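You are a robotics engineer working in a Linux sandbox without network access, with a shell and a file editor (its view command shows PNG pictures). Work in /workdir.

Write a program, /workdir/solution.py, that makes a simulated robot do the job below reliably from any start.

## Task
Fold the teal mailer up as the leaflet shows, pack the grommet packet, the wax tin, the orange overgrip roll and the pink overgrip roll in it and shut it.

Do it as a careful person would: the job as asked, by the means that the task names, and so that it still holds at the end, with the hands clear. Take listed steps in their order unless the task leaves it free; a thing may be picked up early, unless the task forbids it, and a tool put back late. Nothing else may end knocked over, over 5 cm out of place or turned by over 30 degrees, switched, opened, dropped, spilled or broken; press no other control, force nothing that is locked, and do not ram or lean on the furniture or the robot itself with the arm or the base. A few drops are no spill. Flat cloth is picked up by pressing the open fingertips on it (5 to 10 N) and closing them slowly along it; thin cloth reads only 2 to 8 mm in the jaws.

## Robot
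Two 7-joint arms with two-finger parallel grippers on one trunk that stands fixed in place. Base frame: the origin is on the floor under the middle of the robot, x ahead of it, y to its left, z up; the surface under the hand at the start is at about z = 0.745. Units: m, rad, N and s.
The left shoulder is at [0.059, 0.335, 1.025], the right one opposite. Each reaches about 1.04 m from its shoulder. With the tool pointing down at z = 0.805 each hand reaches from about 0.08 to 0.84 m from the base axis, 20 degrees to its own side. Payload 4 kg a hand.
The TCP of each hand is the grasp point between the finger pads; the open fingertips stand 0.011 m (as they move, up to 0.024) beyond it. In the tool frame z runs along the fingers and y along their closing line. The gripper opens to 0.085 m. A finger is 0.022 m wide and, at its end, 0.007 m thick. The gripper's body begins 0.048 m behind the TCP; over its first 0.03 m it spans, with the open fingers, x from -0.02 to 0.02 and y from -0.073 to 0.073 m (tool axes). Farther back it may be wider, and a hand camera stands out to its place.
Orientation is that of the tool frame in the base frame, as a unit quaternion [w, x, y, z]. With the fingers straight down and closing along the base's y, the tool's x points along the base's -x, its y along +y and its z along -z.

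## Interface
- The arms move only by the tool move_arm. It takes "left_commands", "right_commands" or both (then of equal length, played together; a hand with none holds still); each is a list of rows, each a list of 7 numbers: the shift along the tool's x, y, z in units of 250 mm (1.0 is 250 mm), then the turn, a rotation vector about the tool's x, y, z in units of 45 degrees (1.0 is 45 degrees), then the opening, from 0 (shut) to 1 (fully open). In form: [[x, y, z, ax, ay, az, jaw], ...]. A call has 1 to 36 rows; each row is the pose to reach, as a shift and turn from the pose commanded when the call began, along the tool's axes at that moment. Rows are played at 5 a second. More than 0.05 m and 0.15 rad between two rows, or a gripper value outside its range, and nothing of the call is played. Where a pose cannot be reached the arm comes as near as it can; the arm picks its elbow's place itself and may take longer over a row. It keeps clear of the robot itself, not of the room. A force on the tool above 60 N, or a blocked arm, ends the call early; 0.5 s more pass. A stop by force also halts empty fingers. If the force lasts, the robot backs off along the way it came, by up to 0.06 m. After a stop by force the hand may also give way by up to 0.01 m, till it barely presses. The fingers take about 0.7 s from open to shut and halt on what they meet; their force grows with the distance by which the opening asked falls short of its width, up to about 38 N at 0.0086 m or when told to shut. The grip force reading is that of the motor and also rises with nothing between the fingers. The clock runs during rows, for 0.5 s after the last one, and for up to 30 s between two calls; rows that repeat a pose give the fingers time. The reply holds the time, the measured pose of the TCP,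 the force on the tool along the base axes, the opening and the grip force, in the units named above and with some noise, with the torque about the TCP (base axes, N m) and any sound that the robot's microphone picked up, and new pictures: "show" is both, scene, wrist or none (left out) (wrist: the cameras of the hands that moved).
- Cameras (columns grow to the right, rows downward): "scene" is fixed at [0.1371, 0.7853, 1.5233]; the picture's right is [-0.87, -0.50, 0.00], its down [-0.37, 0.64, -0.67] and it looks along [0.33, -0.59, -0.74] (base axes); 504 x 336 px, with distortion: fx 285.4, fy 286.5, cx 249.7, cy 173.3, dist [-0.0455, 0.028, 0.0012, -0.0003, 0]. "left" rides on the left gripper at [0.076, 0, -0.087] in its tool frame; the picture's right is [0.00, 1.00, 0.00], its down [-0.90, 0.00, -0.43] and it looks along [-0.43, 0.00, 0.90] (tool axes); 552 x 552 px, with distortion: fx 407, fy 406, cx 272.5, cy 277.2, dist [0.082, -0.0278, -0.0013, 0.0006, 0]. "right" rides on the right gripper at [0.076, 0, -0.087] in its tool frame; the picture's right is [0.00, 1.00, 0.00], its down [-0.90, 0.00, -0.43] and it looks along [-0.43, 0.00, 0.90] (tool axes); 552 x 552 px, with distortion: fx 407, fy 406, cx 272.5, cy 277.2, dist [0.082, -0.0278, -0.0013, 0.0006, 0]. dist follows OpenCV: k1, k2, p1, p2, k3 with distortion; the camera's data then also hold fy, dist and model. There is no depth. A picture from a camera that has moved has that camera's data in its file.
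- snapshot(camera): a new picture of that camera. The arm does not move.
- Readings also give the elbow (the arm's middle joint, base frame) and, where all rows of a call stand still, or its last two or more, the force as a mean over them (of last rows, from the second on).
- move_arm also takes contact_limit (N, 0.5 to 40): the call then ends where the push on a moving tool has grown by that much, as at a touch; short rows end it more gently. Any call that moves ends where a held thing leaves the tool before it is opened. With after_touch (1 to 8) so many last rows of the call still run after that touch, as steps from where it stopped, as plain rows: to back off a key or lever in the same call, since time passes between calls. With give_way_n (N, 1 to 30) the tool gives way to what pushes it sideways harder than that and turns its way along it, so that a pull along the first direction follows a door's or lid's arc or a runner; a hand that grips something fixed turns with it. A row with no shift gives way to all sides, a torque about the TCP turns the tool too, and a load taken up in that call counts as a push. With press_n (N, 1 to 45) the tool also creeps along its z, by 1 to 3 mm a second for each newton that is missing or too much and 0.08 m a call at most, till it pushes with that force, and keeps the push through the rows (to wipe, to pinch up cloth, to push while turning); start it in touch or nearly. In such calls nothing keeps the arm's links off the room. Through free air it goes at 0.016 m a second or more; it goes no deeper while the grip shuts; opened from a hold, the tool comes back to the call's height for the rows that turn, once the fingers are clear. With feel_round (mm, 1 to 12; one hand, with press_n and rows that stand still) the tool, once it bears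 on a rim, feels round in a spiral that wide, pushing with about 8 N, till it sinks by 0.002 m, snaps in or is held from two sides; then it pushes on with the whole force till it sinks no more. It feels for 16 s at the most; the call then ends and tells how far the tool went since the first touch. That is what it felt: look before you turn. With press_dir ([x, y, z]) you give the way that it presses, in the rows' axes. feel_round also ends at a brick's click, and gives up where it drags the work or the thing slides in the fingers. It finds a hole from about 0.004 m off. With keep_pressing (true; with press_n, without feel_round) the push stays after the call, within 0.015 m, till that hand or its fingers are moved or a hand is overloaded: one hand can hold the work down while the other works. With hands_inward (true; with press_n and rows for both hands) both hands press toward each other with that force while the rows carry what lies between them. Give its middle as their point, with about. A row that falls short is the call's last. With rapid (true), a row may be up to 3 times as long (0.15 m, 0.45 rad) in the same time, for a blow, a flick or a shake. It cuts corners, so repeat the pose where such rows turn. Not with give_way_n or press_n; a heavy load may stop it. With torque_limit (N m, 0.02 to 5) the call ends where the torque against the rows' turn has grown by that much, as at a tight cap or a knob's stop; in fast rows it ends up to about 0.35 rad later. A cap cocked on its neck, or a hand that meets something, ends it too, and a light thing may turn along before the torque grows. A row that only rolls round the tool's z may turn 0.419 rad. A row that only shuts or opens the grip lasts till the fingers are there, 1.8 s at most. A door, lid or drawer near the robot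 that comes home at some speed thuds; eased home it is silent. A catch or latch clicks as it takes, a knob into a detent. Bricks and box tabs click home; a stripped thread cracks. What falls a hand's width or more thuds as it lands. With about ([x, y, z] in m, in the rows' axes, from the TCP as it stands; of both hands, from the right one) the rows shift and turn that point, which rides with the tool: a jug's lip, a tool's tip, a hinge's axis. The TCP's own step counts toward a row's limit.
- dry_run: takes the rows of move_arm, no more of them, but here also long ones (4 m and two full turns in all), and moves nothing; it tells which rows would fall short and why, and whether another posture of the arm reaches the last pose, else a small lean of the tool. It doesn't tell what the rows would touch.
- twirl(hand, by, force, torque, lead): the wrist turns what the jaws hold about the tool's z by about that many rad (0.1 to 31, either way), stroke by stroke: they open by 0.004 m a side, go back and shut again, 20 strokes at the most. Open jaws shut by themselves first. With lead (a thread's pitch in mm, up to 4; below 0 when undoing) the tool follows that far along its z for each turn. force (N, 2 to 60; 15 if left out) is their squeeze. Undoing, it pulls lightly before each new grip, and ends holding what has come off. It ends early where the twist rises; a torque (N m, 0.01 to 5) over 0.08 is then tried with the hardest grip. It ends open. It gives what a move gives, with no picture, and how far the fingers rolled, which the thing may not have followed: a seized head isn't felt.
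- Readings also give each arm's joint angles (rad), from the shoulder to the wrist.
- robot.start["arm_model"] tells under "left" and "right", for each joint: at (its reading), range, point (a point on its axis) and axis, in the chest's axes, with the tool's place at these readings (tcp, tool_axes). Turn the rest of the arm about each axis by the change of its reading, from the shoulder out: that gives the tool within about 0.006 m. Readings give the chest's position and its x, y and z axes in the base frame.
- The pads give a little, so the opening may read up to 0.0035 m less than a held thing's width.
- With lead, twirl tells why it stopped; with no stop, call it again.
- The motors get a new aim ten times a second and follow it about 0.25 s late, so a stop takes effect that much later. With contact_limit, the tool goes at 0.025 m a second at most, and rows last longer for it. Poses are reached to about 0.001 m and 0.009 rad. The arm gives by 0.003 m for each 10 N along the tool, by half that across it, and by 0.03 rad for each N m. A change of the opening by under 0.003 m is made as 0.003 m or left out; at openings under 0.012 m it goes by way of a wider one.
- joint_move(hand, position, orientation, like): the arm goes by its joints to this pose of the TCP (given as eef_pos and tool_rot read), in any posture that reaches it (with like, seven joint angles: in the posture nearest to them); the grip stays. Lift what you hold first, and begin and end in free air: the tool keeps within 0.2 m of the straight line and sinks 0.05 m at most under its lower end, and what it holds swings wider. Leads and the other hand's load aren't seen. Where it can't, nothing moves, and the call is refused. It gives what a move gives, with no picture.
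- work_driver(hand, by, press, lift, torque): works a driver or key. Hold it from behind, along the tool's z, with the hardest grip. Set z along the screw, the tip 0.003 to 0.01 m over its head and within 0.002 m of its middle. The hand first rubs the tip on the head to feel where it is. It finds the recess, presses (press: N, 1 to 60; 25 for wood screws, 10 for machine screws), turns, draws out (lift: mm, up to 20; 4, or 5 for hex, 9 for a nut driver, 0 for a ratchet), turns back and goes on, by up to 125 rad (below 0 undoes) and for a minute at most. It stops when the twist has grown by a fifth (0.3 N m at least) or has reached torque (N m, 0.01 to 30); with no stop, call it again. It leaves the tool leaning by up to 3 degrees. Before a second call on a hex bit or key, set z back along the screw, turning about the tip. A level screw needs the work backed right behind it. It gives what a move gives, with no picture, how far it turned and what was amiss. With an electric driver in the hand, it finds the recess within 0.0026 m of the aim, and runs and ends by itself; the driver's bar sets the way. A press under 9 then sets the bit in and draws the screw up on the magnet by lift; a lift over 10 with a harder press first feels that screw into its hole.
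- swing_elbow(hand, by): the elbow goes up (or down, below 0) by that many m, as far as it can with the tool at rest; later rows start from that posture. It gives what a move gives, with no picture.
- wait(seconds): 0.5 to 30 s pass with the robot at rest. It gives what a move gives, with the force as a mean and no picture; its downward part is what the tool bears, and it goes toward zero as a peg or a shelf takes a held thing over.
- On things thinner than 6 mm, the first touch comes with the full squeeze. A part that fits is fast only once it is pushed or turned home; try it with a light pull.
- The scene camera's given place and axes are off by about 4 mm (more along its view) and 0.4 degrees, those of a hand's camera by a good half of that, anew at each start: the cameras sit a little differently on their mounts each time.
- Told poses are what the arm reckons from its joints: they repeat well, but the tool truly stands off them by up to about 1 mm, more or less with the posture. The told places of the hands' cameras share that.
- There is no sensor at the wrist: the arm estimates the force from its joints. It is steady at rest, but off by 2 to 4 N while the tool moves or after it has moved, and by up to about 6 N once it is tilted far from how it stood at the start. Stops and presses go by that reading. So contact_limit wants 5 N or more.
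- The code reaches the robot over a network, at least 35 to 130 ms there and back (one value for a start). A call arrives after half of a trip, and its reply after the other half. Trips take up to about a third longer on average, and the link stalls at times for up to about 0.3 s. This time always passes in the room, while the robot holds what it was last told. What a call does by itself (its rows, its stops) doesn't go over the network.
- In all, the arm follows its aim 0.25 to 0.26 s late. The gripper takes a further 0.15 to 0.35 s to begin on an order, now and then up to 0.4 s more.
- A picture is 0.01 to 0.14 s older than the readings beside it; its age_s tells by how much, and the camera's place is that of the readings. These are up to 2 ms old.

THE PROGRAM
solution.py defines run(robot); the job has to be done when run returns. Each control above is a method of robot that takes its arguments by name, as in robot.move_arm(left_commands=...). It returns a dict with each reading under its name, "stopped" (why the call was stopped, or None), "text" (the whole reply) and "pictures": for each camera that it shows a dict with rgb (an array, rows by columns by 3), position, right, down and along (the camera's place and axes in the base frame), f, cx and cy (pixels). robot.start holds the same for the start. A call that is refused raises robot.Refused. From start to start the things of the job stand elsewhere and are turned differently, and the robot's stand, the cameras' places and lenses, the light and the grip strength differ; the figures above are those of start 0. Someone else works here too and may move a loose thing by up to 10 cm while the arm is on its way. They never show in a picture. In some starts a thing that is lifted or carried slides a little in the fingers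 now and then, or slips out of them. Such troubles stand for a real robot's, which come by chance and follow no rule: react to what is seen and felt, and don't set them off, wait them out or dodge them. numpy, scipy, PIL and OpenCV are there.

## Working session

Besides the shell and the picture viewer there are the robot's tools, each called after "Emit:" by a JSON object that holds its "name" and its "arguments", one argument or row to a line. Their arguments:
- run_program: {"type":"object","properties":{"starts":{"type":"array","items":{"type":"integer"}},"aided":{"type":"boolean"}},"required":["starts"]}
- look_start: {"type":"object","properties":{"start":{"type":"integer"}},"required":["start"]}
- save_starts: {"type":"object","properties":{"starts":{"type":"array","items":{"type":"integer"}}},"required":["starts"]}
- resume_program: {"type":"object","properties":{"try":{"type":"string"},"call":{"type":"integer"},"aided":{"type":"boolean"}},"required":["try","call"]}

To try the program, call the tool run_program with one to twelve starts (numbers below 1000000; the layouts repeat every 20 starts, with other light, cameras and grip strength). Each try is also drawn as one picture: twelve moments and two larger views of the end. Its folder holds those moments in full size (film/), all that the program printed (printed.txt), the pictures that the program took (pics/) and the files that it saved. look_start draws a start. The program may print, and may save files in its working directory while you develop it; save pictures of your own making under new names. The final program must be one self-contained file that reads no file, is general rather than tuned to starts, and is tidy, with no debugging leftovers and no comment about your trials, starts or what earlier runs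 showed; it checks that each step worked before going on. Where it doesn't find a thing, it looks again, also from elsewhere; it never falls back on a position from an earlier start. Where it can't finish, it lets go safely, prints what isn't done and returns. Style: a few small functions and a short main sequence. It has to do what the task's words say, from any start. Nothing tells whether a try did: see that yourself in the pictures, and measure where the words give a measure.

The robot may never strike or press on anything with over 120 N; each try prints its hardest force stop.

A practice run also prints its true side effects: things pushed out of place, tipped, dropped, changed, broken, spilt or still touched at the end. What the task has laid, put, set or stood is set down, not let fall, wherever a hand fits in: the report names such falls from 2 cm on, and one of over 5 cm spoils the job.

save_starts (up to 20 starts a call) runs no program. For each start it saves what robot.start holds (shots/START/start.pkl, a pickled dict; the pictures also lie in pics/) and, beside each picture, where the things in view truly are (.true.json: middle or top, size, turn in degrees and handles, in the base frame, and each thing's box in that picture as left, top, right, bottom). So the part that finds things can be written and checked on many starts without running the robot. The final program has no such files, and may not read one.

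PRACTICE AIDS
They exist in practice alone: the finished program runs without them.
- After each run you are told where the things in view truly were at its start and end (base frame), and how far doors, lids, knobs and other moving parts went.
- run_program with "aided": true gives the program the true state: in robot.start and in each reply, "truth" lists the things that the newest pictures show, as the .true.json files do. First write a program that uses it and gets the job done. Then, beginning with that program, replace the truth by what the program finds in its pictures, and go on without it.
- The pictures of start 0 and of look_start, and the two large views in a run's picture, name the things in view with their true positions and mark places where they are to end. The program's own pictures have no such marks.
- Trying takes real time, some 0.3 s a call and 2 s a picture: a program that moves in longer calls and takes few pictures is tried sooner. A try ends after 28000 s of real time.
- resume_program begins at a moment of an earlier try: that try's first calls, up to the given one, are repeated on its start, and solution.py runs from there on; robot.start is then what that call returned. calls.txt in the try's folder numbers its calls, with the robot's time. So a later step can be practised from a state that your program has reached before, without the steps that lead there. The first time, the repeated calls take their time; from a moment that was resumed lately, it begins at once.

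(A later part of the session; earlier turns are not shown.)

```bash
cd /workdir && for s in 1 6 9 11; do W=210 N=900 ./lg 063_start$s 'fold_lid|shut_lid|^==look' | sed 's/ q\[[^]]*\]//; s/lbe=.*rI=[0-9]*//; s/lbe+[0-9.]* //' | awk '/fold_lid/&&!f{f=1; print prev} f{print} {prev=$0}' ; echo; done; grep -n "def shut_lid" runs/063_start1/solution.py
```

```text
==look #394 t=658 cpu=0.8 TRUE x=539 y=164 yaw=-87 B=91 F=91 L=-1  | ERR x+0.6 y+0.6 yaw+0.0 rT-3.8 rI+4.1
#395 fold_lid:1090 L[-127 75 204] d[0.3 0.1 -0.7] g34 F[-1 -1 -1] R[127 73 205] d[-0.6 -0.3 0.3] g34 F[-1 1 0]
#401 fold_lid:1094 L[-92 -16 107] d[0.2 0.2 -0.1] g3 F[1 -1 0] R[92 -16 107] d[-0.1 -0.5 0.1] g3 F[-1 0 4]
#404 fold_lid:1097 R[130 -43 190] d[-0 -0.3 -0.3] g42 F[0 -1 -1]
#413 fold_lid:1101 Lhold F[-4 -6 26] R[62 -57 152] d[-0.5 -0.4 0.2] g3 F[-2 -2 -1]
#414 fold_lid:1101 Lhold F[-4 -6 26] R[62 -51 169] d[-0.2 0.7 0.6] g3 F[-1 -1 -2]
#415 fold_lid:1102 Lhold F[-4 -5 26] R[126 -52 169] d[0.5 0.2 0.4] g21 F[-1 -1 -1]
#416 fold_lid:1103 Lhold F[-4 -5 25] R[191 -70 220] d[0.6 0.1 -0.1] g0 F[-2 -1 2]
==look #423 t=730 cpu=0.8 TRUE x=544 y=164 yaw=-87 B=91 F=91 L=38 K=42  | ERR x+0.6 y+1.2 yaw+0.3 rT-3.6 rI+3.9
#424 shut_lid:1122 R[30 -10 228] d[-0.2 0.2 0.2] g76 F[-1 1 0]
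#432 shut_lid:1129 Lhold F[-1 -2 26] R[0 -36 86] d[0.1 -2.8 1.7] g52 F[2 -5 4]
#433 shut_lid:1129 Lhold F[-1 -2 26] R[0 -46 75] d[0.2 0.9 2.5] g71 F[-1 -1 3]
#434 shut_lid:1131 Lhold F[-1 -2 26] R[10 -40 94] d[0.2 0.7 0.3] g0 F[-1 -2 1]
#435 shut_lid:1132 Lhold F[-1 -1 26] R[10 -41 72] d[-0.2 -0.2 8.4] g0 F[2 -3 13]
#436 shut_lid:1133 Lhold F[-1 -2 27] R[70 -60 192] d[0.2 0.4 0.4] g0 F[-1 0 1]
==look #443 t=772 cpu=5.4 TRUE x=551 y=161 yaw=-83 B=91 F=91 L=85 K=38  | ERR x+1.7 y+1.2 yaw-0.1 rW-12.4 rT-3.4 rI+3.7
#444 shut_lid:1122 R[30 -23 216] d[0.3 0.6 0.1] g75 F[0 -1 0]
#452 shut_lid:1129 Lhold F[-2 -7 24] R[0 -36 84] d[0.4 -0.3 0.5] g58 F[0 0 2]
#453 shut_lid:1129 Lhold F[-2 -7 23] R[0 -47 73] d[-0.3 -0 -0.2] g70 F[-1 0 1]
#454 shut_lid:1131 Lhold F[-2 -6 25] R[10 -40 94] d[-0.3 0.6 0.2] g0 F[-1 -1 0]
#455 shut_lid:1132 Lhold F[-2 -6 24] R[10 -40 72] d[-0.1 0.3 8.1] g0 F[3 -4 13]
#456 shut_lid:1133 Lhold F[-2 -6 24] R[70 -60 192] d[0.1 0.5 0.3] g0 F[0 2 1]
==look #463 t=820 cpu=0.7 TRUE x=552 y=161 yaw=-84 B=91 F=91 L=87 K=38  | ERR x+1.7 y+1.1 yaw+0.5 rW-12.4 rT-3.2 rI+3.5
--- 063_start11
==look #40 t=57 cpu=1.0 TRUE x=457 y=202 yaw=-92 | ERR x-1.0 y-1.1 yaw-0.6 lW+37.1
==look #61 t=100 cpu=0.8 TRUE x=462 y=186 yaw=-82 L=1 lbe=-1 lfe=1 lW=6 rfe=1 | ERR x-1.2 y-0.7 yaw-0.1 B+61.3
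==look #74 t=122 cpu=1.0 TRUE x=447 y=308 yaw=-80 B=61 lbe=-1 lfe=1 lW=6 rbe=-1 rfe=1 | ERR x-0.4 y-1.1 yaw-0.5
==look #98 t=163 cpu=0.9 TRUE x=449 y=308 yaw=-80 B=61 F=68 lbe=-1 lfe=-1 lW=6 rbe=-1 rfe=-1 | ERR x-0.8 y-0.4 yaw-0.4
==look #118 t=206 cpu=0.9 TRUE x=449 y=309 yaw=-80 B=60 F=62 lbe=-1 lfe=-1 lW=6 rbe=80 rfe=79 | ERR x-0.6 y-1.0 yaw-0.4 B-4.6
==look #139 t=252 cpu=0.8 TRUE x=450 y=309 yaw=-80 B=55 F=62 lbe=78 lfe=79 lW=6 rbe=80 rfe=79 | ERR x-1.3 y-0.2 yaw-0.3
==look #166 t=308 cpu=0.9 TRUE x=451 y=310 yaw=-80 B=55 F=62 lbe=78 lfe=79 lW=6 lO=43 lT=3 lI=15 rbe=80 rfe=79 | ERR x-1.2 y-0.9 yaw-0.3
==look #192 t=361 cpu=0.9 TRUE x=452 y=312 yaw=-80 B=55 F=62  | ERR x-0.7 y-0.4 yaw+0.4
==look #232 t=429 cpu=0.9 TRUE x=453 y=311 yaw=-80 B=54 F=62 L=-1  | ERR x+0.0 y-0.7 yaw+0.1 B+36.8 F+27.9
==look #266 t=488 cpu=0.8 TRUE x=454 y=311 yaw=-79 B=91 F=91 L=-1  | ERR x+0.2 y+0.2 yaw-0.6 rT-2.8 rI+3.0
==look #279 t=504 cpu=0.8 TRUE x=440 y=240 yaw=-82 B=91 F=91 L=-1  | ERR x+0.2 y-0.5 yaw+0.0 rT-2.7 rI+3.0
==look #304 t=548 cpu=0.9 TRUE x=440 y=240 yaw=-82 B=91 F=91 L=-1  | ERR x+0.2 y-0.1 yaw+0.0 rT-2.7 rI+3.0
==look #329 t=582 cpu=0.8 TRUE x=440 y=240 yaw=-82 B=91 F=91 L=-1  | ERR x+0.3 y+0.1 yaw+0.0 rT-2.7 rI+3.0
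==look #354 t=616 cpu=0.8 TRUE x=440 y=240 yaw=-82 B=91 F=91 L=-1  | ERR x+0.2 y+0.0 yaw+0.0 rT-2.7 rI+3.0
==look #379 t=650 cpu=0.8 TRUE x=440 y=240 yaw=-82 B=91 F=91 L=-1  | ERR x+0.7 y+0.2 yaw+0.0 rT-2.7 rI+3.0
==look #392 t=666 cpu=0.8 TRUE x=540 y=164 yaw=-87 B=91 F=91 L=-1  | ERR x-0.2 y+0.1 yaw+0.0 rT-2.7 rI+3.0
#393 fold_lid:1090 L[-127 75 205] d[0.5 0.1 0.3] g34 F[0 -1 0] R[127 72 204] d[0 -0.2 -0.1] g35 F[0 -1 0]
#399 fold_lid:1094 L[-92 -16 108] d[0.1 0.1 0.4] g3 F[0 2 1] R[92 -16 108] d[0 0.2 0.5] g3 F[-3 0 3]
#402 fold_lid:1097 R[131 -43 190] d[0.6 -0.6 -0.4] g43 F[-1 -2 -2]
#412 fold_lid:1101 Lhold F[-3 -9 31] R[62 -57 152] d[0.1 -0.5 -0] g3 F[-3 -1 -3]
#413 fold_lid:1101 Lhold F[-2 -8 31] R[62 -52 168] d[0 -0.4 -0.3] g3 F[-1 -2 -3]
#414 fold_lid:1102 Lhold F[-2 -8 31] R[125 -52 168] d[-0.4 -0.2 -0.7] g21 F[-1 -4 -3]
#415 fold_lid:1103 Lhold F[-2 -7 30] R[190 -70 220] d[-0.3 -0.2 -0.4] g0 F[-1 -3 -1]
==look #422 t=740 cpu=0.8 TRUE x=544 y=164 yaw=-87 B=91 F=91 L=38 K=42  | ERR x-0.1 y-0.7 yaw-0.2 rT-2.5 rI+2.8
#423 shut_lid:1122 R[31 -9 227] d[1.4 0.9 -0.9] g75 F[0 0 -1]
#431 shut_lid:1129 Lhold F[-1 -6 26] R[-1 -34 95] d[-1 -1.2 10.5] g55 F[1 -5 14]
#432 shut_lid:1129 Lhold F[-1 -6 26] R[1 -47 75] d[0.7 0.2 2.4] g71 F[0 -1 3]
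#433 shut_lid:1131 Lhold F[-1 -6 27] R[10 -41 95] d[-0.2 -0.3 1.4] g0 F[-1 -2 2]
#434 shut_lid:1132 Lhold F[-1 -5 26] R[10 -41 73] d[0.4 -0.2 9.1] g0 F[4 -4 14]
#435 shut_lid:1133 Lhold F[-1 -5 26] R[70 -60 191] d[-0.1 -0.1 -0.2] g0 F[-1 -2 -1]
==look #442 t=784 cpu=5.9 TRUE x=548 y=162 yaw=-85 B=91 F=90 L=86 K=40  | ERR x+0.7 y-0.4 yaw-0.4
#443 shut_lid:1122 R[30 -24 215] d[-0.1 0.6 0.2] g75 F[0 -1 -2]
#452 shut_lid:1129 Lhold F[-1 -8 30] R[0 -36 84] d[0 -0.2 0.6] g58 F[0 -3 0]
#453 shut_lid:1129 Lhold F[-1 -7 30] R[0 -47 72] d[-0.1 0.5 -0.3] g69 F[-1 -2 0]
#454 shut_lid:1131 Lhold F[-1 -7 31] R[10 -40 94] d[-0.2 0.6 0.4] g0 F[0 -1 0]
#455 shut_lid:1132 Lhold F[-1 -6 30] R[9 -40 73] d[-0.7 0.5 9.1] g0 F[3 -3 13]
#456 shut_lid:1133 Lhold F[-1 -6 30] R[70 -60 192] d[0.1 0.1 0.3] g0 F[-1 -1 -1]
==look #463 t=835 cpu=0.8 TRUE x=549 y=162 yaw=-86 B=91 F=91 L=86 K=40  | ERR x+0.7 y-1.0 yaw+0.1

==look #447 t=762 cpu=0.8 TRUE x=537 y=164 yaw=-87 B=90 F=91 L=-1  | ERR x+2.8 y+0.6 yaw+0.2 rT-3.3 rI+3.4
#448 fold_lid:1090 L[-128 75 204] d[-0.4 -0.2 -0.1] g34 F[0 0 0] R[128 74 204] d[0.3 -0.2 -0.6] g34 F[1 1 -1]
#454 fold_lid:1094 L[-92 -16 108] d[-0.1 0.4 0.8] g3 F[1 0 0] R[92 -15 108] d[-0.2 0.7 0.8] g3 F[0 3 4]
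#457 fold_lid:1097 R[130 -43 191] d[0.1 -0.1 0.4] g43 F[1 -1 -2]
#466 fold_lid:1101 Lhold F[-2 -6 26] R[61 -57 152] d[-1 -0.3 -0.4] g3 F[1 1 1]
#467 fold_lid:1101 Lhold F[-1 -5 26] R[62 -51 169] d[-0.4 0.4 0.4] g3 F[-2 1 -2]
#468 fold_lid:1102 Lhold F[-1 -5 26] R[125 -53 169] d[-0.2 -0.8 0.6] g21 F[0 -1 -1]
#469 fold_lid:1103 Lhold F[-1 -4 26] R[190 -70 220] d[-0.1 0.2 0.1] g0 F[2 1 -2]
==look #476 t=837 cpu=0.8 TRUE x=545 y=165 yaw=-87 B=90 F=91 L=37 K=42  | ERR x+2.3 y-0.3 yaw+0.1 rT-3.1 rI+3.2
#477 shut_lid:1122 R[30 -8 231] d[0.3 0.3 1.4] g76 F[2 2 -1]
#486 shut_lid:1129 Lhold F[-2 -4 31] R[1 -35 88] d[1.3 -2.4 0.8] g52 F[2 0 1]
#487 shut_lid:1129 Lhold F[-2 -4 31] R[1 -47 75] d[0.8 0.2 2.7] g70 F[1 0 2]
#488 shut_lid:1131 Lhold F[-2 -4 31] R[10 -40 94] d[0.2 0.4 0.3] g0 F[0 2 -1]
#489 shut_lid:1132 Lhold F[-2 -3 30] R[10 -40 65] d[-0.4 -0.1 1.6] g0 F[5 1 3]
#490 shut_lid:1133 Lhold F[-2 -3 30] R[70 -59 192] d[-0.1 0.9 0] g0 F[0 1 -4]
==look #497 t=885 cpu=0.7 TRUE x=549 y=163 yaw=-86 B=90 F=90 L=92 K=88  | ERR x+2.1 y+0.5 yaw-0.1 rI+2.6

==look #390 t=647 cpu=0.8 TRUE x=540 y=164 yaw=-87 B=91 F=91 L=-1  | ERR x+0.4 y+1.6 yaw-0.2 rT-2.8 rI+3.2
#391 fold_lid:1090 L[-127 77 204] d[0.1 0.5 -0.3] g35 F[1 0 2] R[127 74 204] d[-0.3 0.2 0] g35 F[0 0 -1]
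#397 fold_lid:1094 L[-92 -16 108] d[0.1 0.4 0.5] g3 F[-1 0 1] R[91 -16 108] d[-0.3 0.1 1.1] g3 F[-3 4 0]
#400 fold_lid:1097 R[131 -43 190] d[0.8 0.2 -0.6] g42 F[-2 -5 1]
#409 fold_lid:1101 Lhold F[-2 -5 29] R[62 -57 152] d[0.1 -0.2 0.3] g3 F[0 -4 1]
#410 fold_lid:1101 Lhold F[-2 -4 28] R[61 -52 169] d[-0.5 -0.3 0.3] g3 F[-2 -4 1]
#411 fold_lid:1102 Lhold F[-2 -4 28] R[126 -52 169] d[0.6 -0.4 0.4] g21 F[-1 -5 1]
#412 fold_lid:1103 Lhold F[-2 -4 28] R[190 -71 220] d[0.4 -0.5 0.4] g0 F[-2 -2 -1]
==look #419 t=717 cpu=0.8 TRUE x=544 y=166 yaw=-87 B=91 F=90 L=38 K=42  | ERR x+0.6 y+1.2 yaw+0.3 rT-2.7 rI+3.0
#420 shut_lid:1122 R[30 -9 228] d[0.3 0.5 0.3] g76 F[-1 -1 0]
#428 shut_lid:1129 Lhold F[-2 -5 26] R[-1 -34 94] d[-1.3 -1.3 9.6] g55 F[1 -3 12]
#429 shut_lid:1129 Lhold F[-2 -4 26] R[1 -46 75] d[0.7 1.2 2.7] g71 F[-1 -2 3]
#430 shut_lid:1131 Lhold F[-2 -3 25] R[9 -43 95] d[-0.6 -2.5 1.6] g0 F[-2 -5 2]
#431 shut_lid:1132 Lhold F[-2 -2 25] R[10 -43 73] d[-0.1 -2.6 9.5] g0 F[0 -7 14]
#433 shut_lid:1133 L[-106 43 63] d[1.8 3.4 14.9] g0 F[-1 -2 28] R[70 -60 192] d[0.4 0.1 0.9] g0 F[-2 -1 -2]
#433 shut_lid:1133 Lhold F[-1 -2 28] R[70 -60 192] d[0.4 0.1 0.9] g0 F[-2 -1 -2]
==look #440 t=762 cpu=6.3 TRUE x=561 y=160 yaw=-79 B=90 F=90 L=76 K=41  | ERR x+1.1 y+1.0 yaw+0.4 lW+12.1 rW-25.5
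==look #454 t=787 cpu=8.6 TRUE x=564 y=155 yaw=-79 B=91 F=91 L=87 K=41  | ERR x-0.9 y+0.9 yaw+0.3 F+9.0 lfe+10.4 lW-8.6 lO+3.5 

==look #392 t=666 cpu=0.8 TRUE x=540 y=164 yaw=-87 B=91 F=91 L=-1  | ERR x-0.2 y+0.1 yaw+0.0 rT-2.7 rI+3.0
#393 fold_lid:1090 L[-127 75 205] d[0.5 0.1 0.3] g34 F[0 -1 0] R[127 72 204] d[0 -0.2 -0.1] g35 F[0 -1 0]
#399 fold_lid:1094 L[-92 -16 108] d[0.1 0.1 0.4] g3 F[0 2 1] R[92 -16 108] d[0 0.2 0.5] g3 F[-3 0 3]
#402 fold_lid:1097 R[131 -43 190] d[0.6 -0.6 -0.4] g43 F[-1 -2 -2]
#412 fold_lid:1101 Lhold F[-3 -9 31] R[62 -57 152] d[0.1 -0.5 -0] g3 F[-3 -1 -3]
#413 fold_lid:1101 Lhold F[-2 -8 31] R[62 -52 168] d[0 -0.4 -0.3] g3 F[-1 -2 -3]
#414 fold_lid:1102 Lhold F[-2 -8 31] R[125 -52 168] d[-0.4 -0.2 -0.7] g21 F[-1 -4 -3]
#415 fold_lid:1103 Lhold F[-2 -7 30] R[190 -70 220] d[-0.3 -0.2 -0.4] g0 F[-1 -3 -1]
==look #422 t=740 cpu=0.8 TRUE x=544 y=164 yaw=-87 B=91 F=91 L=38 K=42  | ERR x-0.1 y-0.7 yaw-0.2 rT-2.5 rI+2.8
#423 shut_lid:1122 R[31 -9 227] d[1.4 0.9 -0.9] g75 F[0 0 -1]
#431 shut_lid:1129 Lhold F[-1 -6 26] R[-1 -34 95] d[-1 -1.2 10.5] g55 F[1 -5 14]
#432 shut_lid:1129 Lhold F[-1 -6 26] R[1 -47 75] d[0.7 0.2 2.4] g71 F[0 -1 3]
#433 shut_lid:1131 Lhold F[-1 -6 27] R[10 -41 95] d[-0.2 -0.3 1.4] g0 F[-1 -2 2]
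#434 shut_lid:1132 Lhold F[-1 -5 26] R[10 -41 73] d[0.4 -0.2 9.1] g0 F[4 -4 14]
#435 shut_lid:1133 Lhold F[-1 -5 26] R[70 -60 191] d[-0.1 -0.1 -0.2] g0 F[-1 -2 -1]
==look #442 t=784 cpu=5.9 TRUE x=548 y=162 yaw=-85 B=91 F=90 L=86 K=40  | ERR x+0.7 y-0.4 yaw-0.4
#443 shut_lid:1122 R[30 -24 215] d[-0.1 0.6 0.2] g75 F[0 -1 -2]
#452 shut_lid:1129 Lhold F[-1 -8 30] R[0 -36 84] d[0 -0.2 0.6] g58 F[0 -3 0]
#453 shut_lid:1129 Lhold F[-1 -7 30] R[0 -47 72] d[-0.1 0.5 -0.3] g69 F[-1 -2 0]
#454 shut_lid:1131 Lhold F[-1 -7 31] R[10 -40 94] d[-0.2 0.6 0.4] g0 F[0 -1 0]
#455 shut_lid:1132 Lhold F[-1 -6 30] R[9 -40 73] d[-0.7 0.5 9.1] g0 F[3 -3 13]
#456 shut_lid:1133 Lhold F[-1 -6 30] R[70 -60 192] d[0.1 0.1 0.3] g0 F[-1 -1 -1]
==look #463 t=835 cpu=0.8 TRUE x=549 y=162 yaw=-86 B=91 F=91 L=86 K=40  | ERR x+0.7 y-1.0 yaw+0.1

1117:def shut_lid(rig):
```

View /workdir/runs/063_start1/film.png

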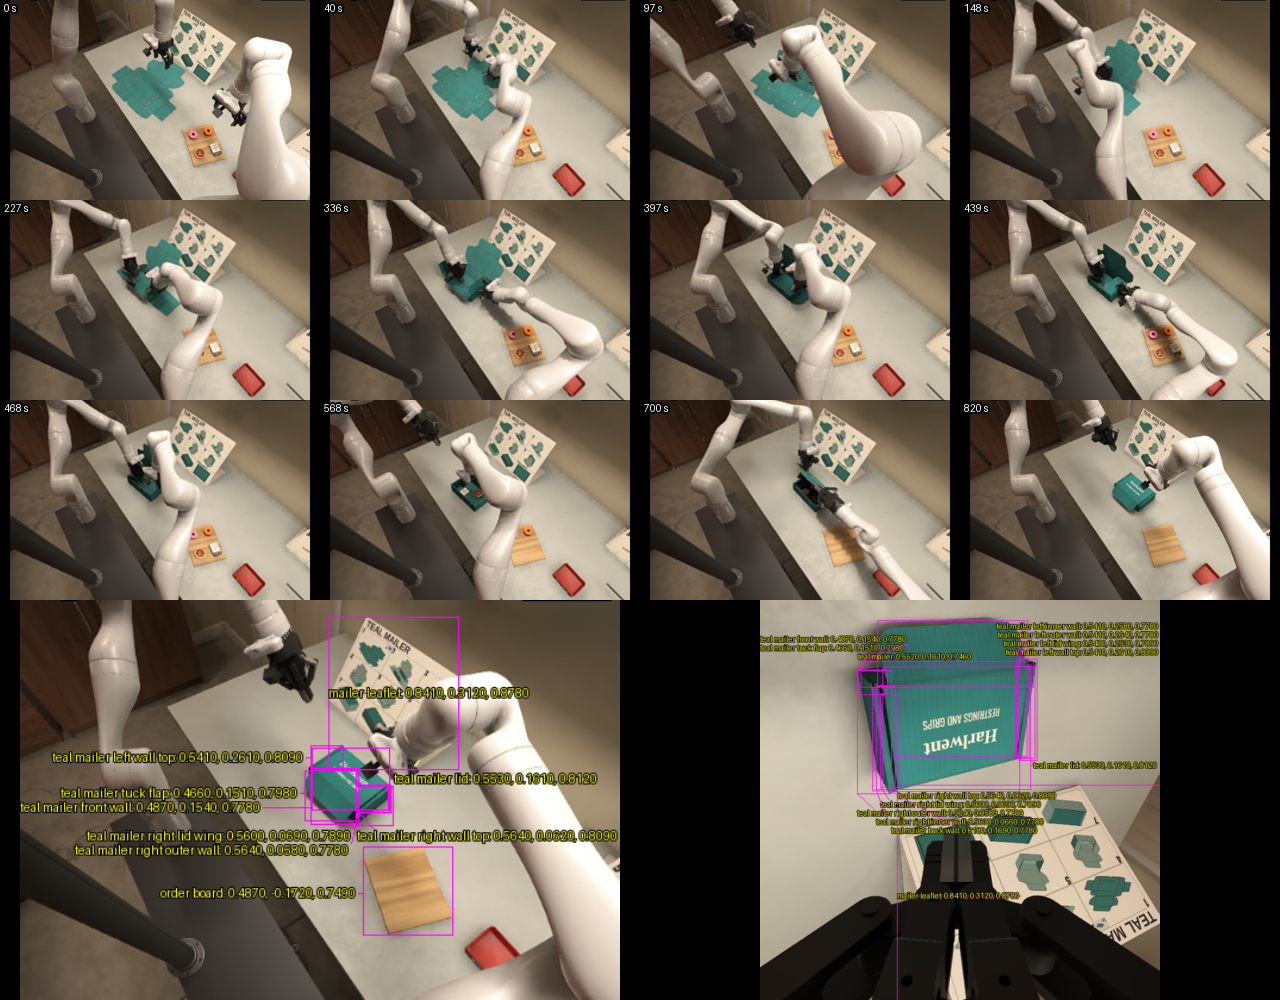

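```bash
cd /workdir && ls && wc -l src/*.py && cat src/1_base.py src/2_model.py
```

```text
__pycache__
chain.py
chk.py
col.py
dev.py
dev_survey.py
exp.py
exp34.py
fake.py
kin.py
lg
lib.py
log.txt
mk.sh
off.py
old
pics
res.py
runs
shots
solution.py
src
src_052
src_054
src_058
start0
t1.py
t10.py
t11.py
t12.py
t13.py
t2.py
t3.py
t4.py
t5.py
t6.py
t7.py
t8.py
t9.py
tab.py
v
vis.py
  109 src/1_base.py
   83 src/2_model.py
  222 src/3_vision.py
  227 src/4_rig.py
  287 src/5_fold.py
  129 src/6_pack.py
   79 src/7_close.py
   76 src/8_main.py
 1212 total
"""Folds the teal mailer up, packs the four things in it and shuts it.

Lengths are in mm and angles in degrees. Hand poses are given in the mailer's frame: its origin lies
on the table under the middle of the mailer's floor, X runs to the right, Y toward the lid and Z up.
Card springs back about half of the way, so each flap is bent well past the angle it is to keep.
"""
import re
from collections import Counter, namedtuple
from contextlib import suppress
from functools import partial
from itertools import product

import cv2
import numpy as np
from scipy.ndimage import map_coordinates
from scipy.spatial.transform import Rotation

TABLE = 745.0
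LEFT, RIGHT = -1, 1
SIDE = {LEFT: "left", RIGHT: "right"}
X, Y, Z = np.eye(3)


class Setback(Exception):
    """A step did not go as it should."""


# ---------------------------------------------------------------- geometry

def sin(angle):
    return np.sin(np.radians(angle))


def cos(angle):
    return np.cos(np.radians(angle))


def unit(vector):
    return np.asarray(vector, float) / np.linalg.norm(vector)


def about(axis, angle):
    return Rotation.from_rotvec(axis * np.radians(angle))


def swing(along, normal, angle):
    """A panel's direction and inner normal after it has been folded up by the angle."""
    return along * cos(angle) + normal * sin(angle), normal * cos(angle) - along * sin(angle)


def between(*keys, steps=4):
    """The key tuples, with evenly spaced ones put in between."""
    return [keys[0]] + [t for a, b in zip(keys, keys[1:]) for t in np.linspace(a, b, steps + 1)[1:]]


def aim(fingers, camera):
    """Tool rotation with the fingers along one direction and the camera toward another."""
    z = unit(fingers)
    x = unit(camera - z * np.dot(camera, z))
    return Rotation.from_matrix(np.column_stack([x, np.cross(z, x), z]))


def tilt(to_right, to_back, camera=-Y):
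    """Fingers down, the hand leaning by these angles toward +X and +Y."""
    return aim([-sin(to_right) / cos(to_right), -sin(to_back) / cos(to_back), -1], camera)


def lean(side, backward, elevation, roll=0):
    """The hand lies out to one side of its fingertip, the camera on top."""
    out = np.array([side * cos(backward), sin(backward), 0])
    return aim(-swing(out, Z, elevation)[0], Z) * about(Z, side * roll)


def finger_reach(gap):
    """How far the fingertips stand beyond the TCP at this opening."""
    return np.sqrt(57.15 ** 2 - (gap / 2 - 4.9) ** 2) - 32.9 + gap / 94


class Pose(namedtuple("Pose", "tip turn gap")):
    """The point between the fingertips, the tool's rotation and the opening."""

    def __new__(cls, tip, turn, gap=0.0):
        return super().__new__(cls, np.asarray(tip, float), turn, float(gap))

    def moved(self, x=0, y=0, z=0):
        return Pose(self.tip + [x, y, z], self.turn, self.gap)

    def backed(self, distance):
        return self.moved(*self.turn.apply(-distance * Z))

    def opened(self, gap):
        return Pose(self.tip, self.turn, gap)

    def toward(self, other, part):
        turn = self.turn * Rotation.from_rotvec(part * (self.turn.inv() * other.turn).as_rotvec())
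        return Pose(self.tip + part * (other.tip - self.tip), turn, self.gap + part * (other.gap - self.gap))


def touching(point, normal, turn):
    """Pose in which the shut fingers just touch a face with that outward normal."""
    corners = [[a * x, b * y, -h] for a in (-1, 1) for b in (-1, 1) for x, y, h in ((11, 6.5, 0), (10, 12.5, 6))]
    return Pose(point - normal * (turn.apply(corners) @ normal).min(), turn)


def viewing(target, distance, turn):
    """Pose from which the hand's camera sees the target in the part of the picture that is free of fingers."""
    return Pose(target + turn.apply([0.24 * distance - 76, 0, 111 - 0.97 * distance]), turn)


# ---------------------------------------------------------------- the mailer

def oblong(length, half_width):
    return [(0, -half_width), (length, -half_width), (length, half_width), (0, half_width)]


EAR = [(0, 2.5), (58, 2.5), (62, 6.5), (62, 44.5), (37, 58.5), (0, 60.5)]
WING = [(0, 2), (18.6, 8.5), (30.6, 23.5), (42.6, 41.5), (53, 59), (53, 104), (0, 122.5)]
TUCK = [(0, -87.4), (40, -87.4), (51, -81), (56.5, -68), (56.5, 68), (51, 81), (40, 87.4), (0, 87.4)]
INNER_WALL = [(0, -63.5), (61.5, -60), (61.5, 60), (0, 63.5)]
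HINGES = ["back", "front", "lid", "tuck"] + [
    f"{side} {part}" for side in SIDE.values() for part in ("back ear", "front ear", "wing", "outer", "top", "inner")]


class Panel(namedtuple("Panel", "root along across normal outline")):
    """A flat piece of card: a point of its crease, its axes, the normal to the inside, and its outline."""

    def at(self, along, across=0, inward=0):
        return self.root + along * self.along + across * self.across + inward * self.normal

    def next(self, length, angle, outline):
        """The panel that hangs on this one's far edge."""
        along, normal = swing(self.along, self.normal, angle)
        return Panel(self.at(length), along, self.across, normal, outline)

    def flap(self, across, angle, outline):
        """The panel that hangs on one of this one's side edges."""
        along, normal = swing(np.sign(across) * self.across, self.normal, angle)
        return Panel(self.at(0, across), along, self.along, normal, outline)


def end_wall(end, angle):
    """The back wall (end 1) or the front wall (end -1)."""
    return Panel(1.5 * Z, end * Y, X, Z, None).next(66.5, angle, oblong(63, 100))


def side_wall(side, outer, top, inner):
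    """The outer wall, the narrow top and the inner wall of one side."""
    first = Panel(1.5 * Z, side * X, Y, Z, None).next(103.2, outer, oblong(63.1, 67.5))
    second = first.next(63.1, top, oblong(6.7, 64))
    return first, second, second.next(6.7, inner, INNER_WALL)


def lid_panel(angle, back=89):
    return end_wall(1, back).next(63, angle, oblong(129.5, 92.4))


def tuck_panel(lid, angle):
    return lid.next(129.5, angle, TUCK)


def wing_panel(lid, side, angle):
    return lid.flap(side * 92.4, angle, WING)


def ear_panel(wall, side, angle):
    return wall.flap(side * 100, angle, EAR)


def locked(state, side):
    """Whether that side stays upright by itself, as it does only when its tabs hold it."""
    return state[SIDE[side] + " outer"] > 82


def mailer_panels(state):
    back, front = end_wall(1, state["back"]), end_wall(-1, state["front"])
    lid = lid_panel(state["lid"], state["back"])
    panels = [Panel(1.5 * Z - 66.5 * Y, Y, X, Z, oblong(133, 103.2)), back, front, lid, tuck_panel(lid, state["tuck"])]
    for side, name in SIDE.items():
        panels += [ear_panel(back, side, state[name + " back ear"]), ear_panel(front, side, state[name + " front ear"]),
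                   wing_panel(lid, side, state[name + " wing"]),
                   *side_wall(side, *(state[f"{name} {part}"] for part in ("outer", "top", "inner")))]
    return panels


def mailer_shape(state):
    """The corners of all panels in the room, and the panel's normal at each."""
    panels, turn = mailer_panels(state), about(Z, state["yaw"]).as_matrix()
    corners = np.vstack([p.root + np.dot(p.outline, [p.along, p.across]) for p in panels])
    normals = np.repeat([p.normal for p in panels], [len(p.outline) for p in panels], axis=0)
    return corners @ turn.T + [state["x"], state["y"], 0], normals @ turn.T
```

```bash
cd /workdir && cat src/4_rig.py
```

```text
# ---------------------------------------------------------------- the arms

POSTURE = [-0.2, 0.5, -0.7, 1.45, 0.3, 1.4, 2.5]


class Rig:
    """Moves the hands in the mailer's frame and keeps what is known of the mailer and the cameras."""

    def __init__(self, robot):
        self.robot, self.reply = robot, robot.start
        self.state = dict(FLAT)
        self.aims = {hand: self.reading(hand) for hand in SIDE}
        self.greys = {camera: table_grey(data["rgb"]) for camera, data in robot.start["pictures"].items()}
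        self.expected, self.holds, self.seated, self.packed, self.attempts = {}, {}, set(), set(), Counter()
        self.sounds, self.warned, self.gripping = "", False, False

    def to_room(self, pose):
        frame = about(Z, self.state["yaw"])
        return Pose(frame.apply(pose.tip) + [self.state["x"], self.state["y"], 0], frame * pose.turn, pose.gap)

    def to_mailer(self, pose):
        frame = about(Z, -self.state["yaw"])
        return Pose(frame.apply(pose.tip - [self.state["x"], self.state["y"], 0]), frame * pose.turn, pose.gap)

    def reading(self, hand):
        """The hand's measured pose in the room."""
        gap = np.clip(1000 * self.reply[SIDE[hand] + "_grip_width"], 0, 85)
        turn = Rotation.from_quat(np.roll(self.reply[SIDE[hand] + "_tool_rot"], -1))
        tcp = 1000 * np.array(self.reply[SIDE[hand] + "_eef_pos"]) - TABLE * Z
        return Pose(tcp, turn, gap).backed(-finger_reach(gap))

    def measured(self, hand):
        return self.to_mailer(self.reading(hand))

    def aimed(self, hand):
        return self.to_mailer(self.aims[hand])

    def push_up(self, hand):
        return self.reply[SIDE[hand] + "_ft_force"][2]

    def give(self, hand):
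        """How far the arm has yielded to what the hand presses on."""
        return np.linalg.norm(self.reading(hand).tip - self.aims[hand].tip)

    def go(self, hand, *poses, **options):
        self.together({hand: poses}, **options)

    def together(self, paths, step=30, turn=7, **options):
        """Leads the hands through their poses in step with each other, in rows of at most that shift and turn."""
        paths = {hand: [self.aims[hand]] + [self.to_room(pose) for pose in path] for hand, path in paths.items()}
        rows = {hand: [] for hand in paths}
        for legs in zip(*(zip(path, path[1:]) for path in paths.values())):
            size = max(max(np.linalg.norm(b.tip - a.tip) / step, np.degrees((a.turn.inv() * b.turn).magnitude()) / turn,
                           np.linalg.norm(b.backed(finger_reach(b.gap)).tip - a.backed(finger_reach(a.gap)).tip) / 45)
                       for a, b in legs)
            count = max(1, int(np.ceil(size - 1e-6)))
            for hand, (a, b) in zip(paths, legs):
                rows[hand] += [a.toward(b, k / count) for k in range(1, count + 1)]
        for first in range(0, len(next(iter(rows.values()))), 36):
            self.play({hand: poses[first:first + 36] for hand, poses in rows.items()}, **options)
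            if self.reply["stopped"]:
                break

    def play(self, rows, **options):
        """One call of move_arm. A stop is a setback, but for a touch that was asked for and for card that was not gripped."""
        def row(start, pose):
            shift = pose.backed(finger_reach(pose.gap)).tip - start.backed(finger_reach(start.gap)).tip
            return [*(start.turn.inv().apply(shift) / 250).tolist(),
                    *((start.turn.inv() * pose.turn).as_rotvec() / (np.pi / 4)).tolist(), float(np.clip(pose.gap / 85, 0, 1))]
        commands = {SIDE[hand] + "_commands": [row(self.aims[hand], pose) for pose in poses] for hand, poses in rows.items()}
        self.reply = self.robot.move_arm(**commands, **options)
        self.sounds += str(self.reply.get("heard") or "")
        rows = {hand: rows.get(hand, [self.aims[hand]] * len(next(iter(rows.values())))) for hand in SIDE}
        stop = "a pose was out of reach" if "out of reach" in self.reply["text"] else self.reply["stopped"]
        self.aims = {hand: self.reading(hand) if stop else rows[hand][-1] for hand in SIDE}
        if stop and "left the tool" in stop and not self.gripping:
            row = int(re.search(r"\d+|$", stop)[0] or 36)
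            self.together({hand: map(self.to_mailer, poses[min(row, len(poses)) - 1:]) for hand, poses in rows.items()}, step=6)
        elif stop and "as much as was asked" not in stop:
            raise Setback(stop)

    def reset(self, hand, pose, like=None):
        """Goes to the pose by the joints, which also makes the commanded pose known exactly."""
        pose = self.to_room(pose).opened(self.aims[hand].gap)
        self.reply = self.robot.joint_move(
            hand=SIDE[hand], position=((pose.backed(finger_reach(pose.gap)).tip + TABLE * Z) / 1000).tolist(),
            orientation=np.roll(pose.turn.as_quat(), 1).tolist(), like=like or list(self.reply[SIDE[hand] + "_joint angles"]))
        self.aims[hand] = self.reading(hand) if self.reply["stopped"] else pose

    def picture(self, camera):
        return Picture(camera, self.robot.snapshot(camera=camera)["pictures"][camera], self.greys[camera])


# ---------------------------------------------------------------- moves that many steps share

DOWN = tilt(0, 0)
HOME = {LEFT: viewing([0, 20, 50], 410, tilt(-26, -12, 0.6 * X - Y)), RIGHT: viewing([0, 20, 50], 410, tilt(26, -12))}


def travel(rig, paths):
    rig.together(paths, step=45, turn=8)


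def pictures_from(rig, poses):
    """Brings the hands to rest at these poses and returns their cameras' pictures."""
    travel(rig, {hand: [pose] for hand, pose in poses.items()})
    for hand, pose in poses.items():
        rig.reset(hand, pose)
    return [rig.picture(SIDE[hand]) for hand in poses]


def unwind(rig):
    """Brings both arms to the posture from which the wrists can turn inward."""
    for hand in sorted(SIDE, key=lambda hand: -rig.reply[SIDE[hand] + "_joint angles"][6]):
        for x, z in ((0, 300), (-60, 360), (60, 330)):
            with suppress(rig.robot.Refused):
                rig.reset(hand, Pose([190 + 230 * hand, 30 + x, z], DOWN), POSTURE)
                break


def survey(rig):
    """Finds the flat blank and, from its outline in several views, how the cameras sit on their mounts."""
    views = [{hand: viewing([0, 70, 0], 450, tilt(30 * hand, -6, -hand * X)) for hand in SIDE},
             {hand: viewing([0, 40, 0], 430, tilt(41 * hand, -7, -hand * X - 0.4 * Y)) for hand in SIDE}, HOME]
    unwind(rig)
    for _ in range(3):
        pictures = []
        for poses in views:
            pictures += pictures_from(rig, poses)
            if poses is views[0] or agreement(rig.state, pictures) < 0.3:
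                rig.state = fit(search(rig.state, pictures), pictures, PLACE)
        rig.state = fit(rig.state, pictures, PLACE | MOUNTS)
        if min(agreement(rig.state, [picture]) for picture in pictures) > 0.75:
            return
    raise Setback("the flat mailer is not to be seen")


def best_fit(guesses, pictures, hinges):
    """Fits the guesses as they are; failing that, at other places, with other angles of these hinges, and of all."""
    best, score = None, -1
    for searched, enough in ((None, 0.8), ((), 0.8), (hinges, 0.7), (HINGES, 0)):
        spreads = PLACE | dict.fromkeys(HINGES, 1.5) | dict.fromkeys(searched or hinges, 10)
        for guess in guesses:
            state = fit(guess if searched is None else search(guess, pictures, searched), pictures, spreads)
            if agreement(state, pictures) > score + 0.03:
                best, score = state, agreement(state, pictures)
        if score >= enough:
            return best


def look(rig):
    """Measures the mailer's place and angles from the home poses, starting from what the last step should have done."""
    hinges = [name for name in HINGES if name in rig.expected and "ear" not in name]
    guesses = [rig.state | rig.expected, rig.state]
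    rig.state, rig.expected, rig.gripping = guesses[0], {}, False
    for _ in range(3):
        pictures = pictures_from(rig, HOME)
        best = best_fit(guesses, pictures, hinges)
        shift = np.hypot(best["x"] - rig.state["x"], best["y"] - rig.state["y"])
        rig.state, guesses = best, [best]
        if agreement(best, pictures) > 0.6 and shift < 60:
            return
    raise Setback("the mailer is not to be seen as it should be")


def check_place(rig):
    """A last look before touching the mailer, in case it has been moved. It never warns twice running."""
    pictures = [rig.picture(camera) for camera in ("scene", *SIDE.values())]
    found = search(rig.state, pictures)
    gain = (cover(found, pictures) - cover(rig.state, pictures)) / (1 + sum(picture.teal.sum() for picture in pictures))
    rig.warned = not rig.warned and gain > 0.05 and np.hypot(found["x"] - rig.state["x"], found["y"] - rig.state["y"]) > 15
    if rig.warned:
        rig.expected = {name: found[name] for name in PLACE}
        raise Setback("the mailer seems to have been moved")


def hold(rig, hand, pose, force, slant=0.25):
    """Holds the mailer down: the shut fingers are aimed as far into it as gives the force."""
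    rig.go(hand, pose.moved(z=12), pose.moved(z=7), pose.moved(z=2))
    free, way, depth = rig.push_up(hand), unit(-slant * pose.turn.apply(Z) * [1, 1, 0] - Z), 9
    rig.holds[hand] = pose
    for _ in range(4):
        rig.go(hand, *[pose.moved(*depth * way)] * 2, step=3)
        felt = rig.push_up(hand) - free
        last, depth = depth, min(32, 2 + (depth - 2) * min(2.6, force / max(felt, 1)))
        if abs(felt - force) < 0.11 * force or depth == last:
            break
    if felt < force / 2:
        raise Setback("the holding hand met nothing")


def release(rig, hand):
    pose = rig.holds.pop(hand, rig.aimed(hand))
    rig.go(hand, pose, pose.moved(z=10), step=8)
    travel(rig, {hand: [pose.backed(50).moved(z=50)]})


def on_floor(side, x=33, y=-5, backward=0, elevation=62):
    """Where a hand holds the mailer's floor, leaning out to its own side."""
    return touching(np.array([side * x, y, 3]), Z, lean(side, backward, elevation))


def above(pose):
    return [pose.backed(70).moved(z=70), pose.moved(z=35)]


def pinch(rig, paths):
    """Leads the open fingers along the paths and shuts them on the card."""
    rig.together(paths, step=15)
    rig.gripping = True
    rig.together({hand: [path[-1].opened(0)] * 2 for hand, path in paths.items()})
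    if not all(0.6 < rig.measured(hand).gap < 14 for hand in paths):
        raise Setback("the fingers missed the card")


def back_off(rig):
    """Lets go of whatever is touched and draws both hands back."""
    for hand in SIDE:
        pose = rig.measured(hand)
        if pose.tip[2] < 260:
            pose = pose.opened(pose.gap if hand in rig.holds else min(85, pose.gap + 14))
            for goal in (pose, pose.backed(70), pose.backed(90).moved(z=60)):
                with suppress(Setback):
                    rig.go(hand, goal, goal, step=15)
    rig.holds = {}
```

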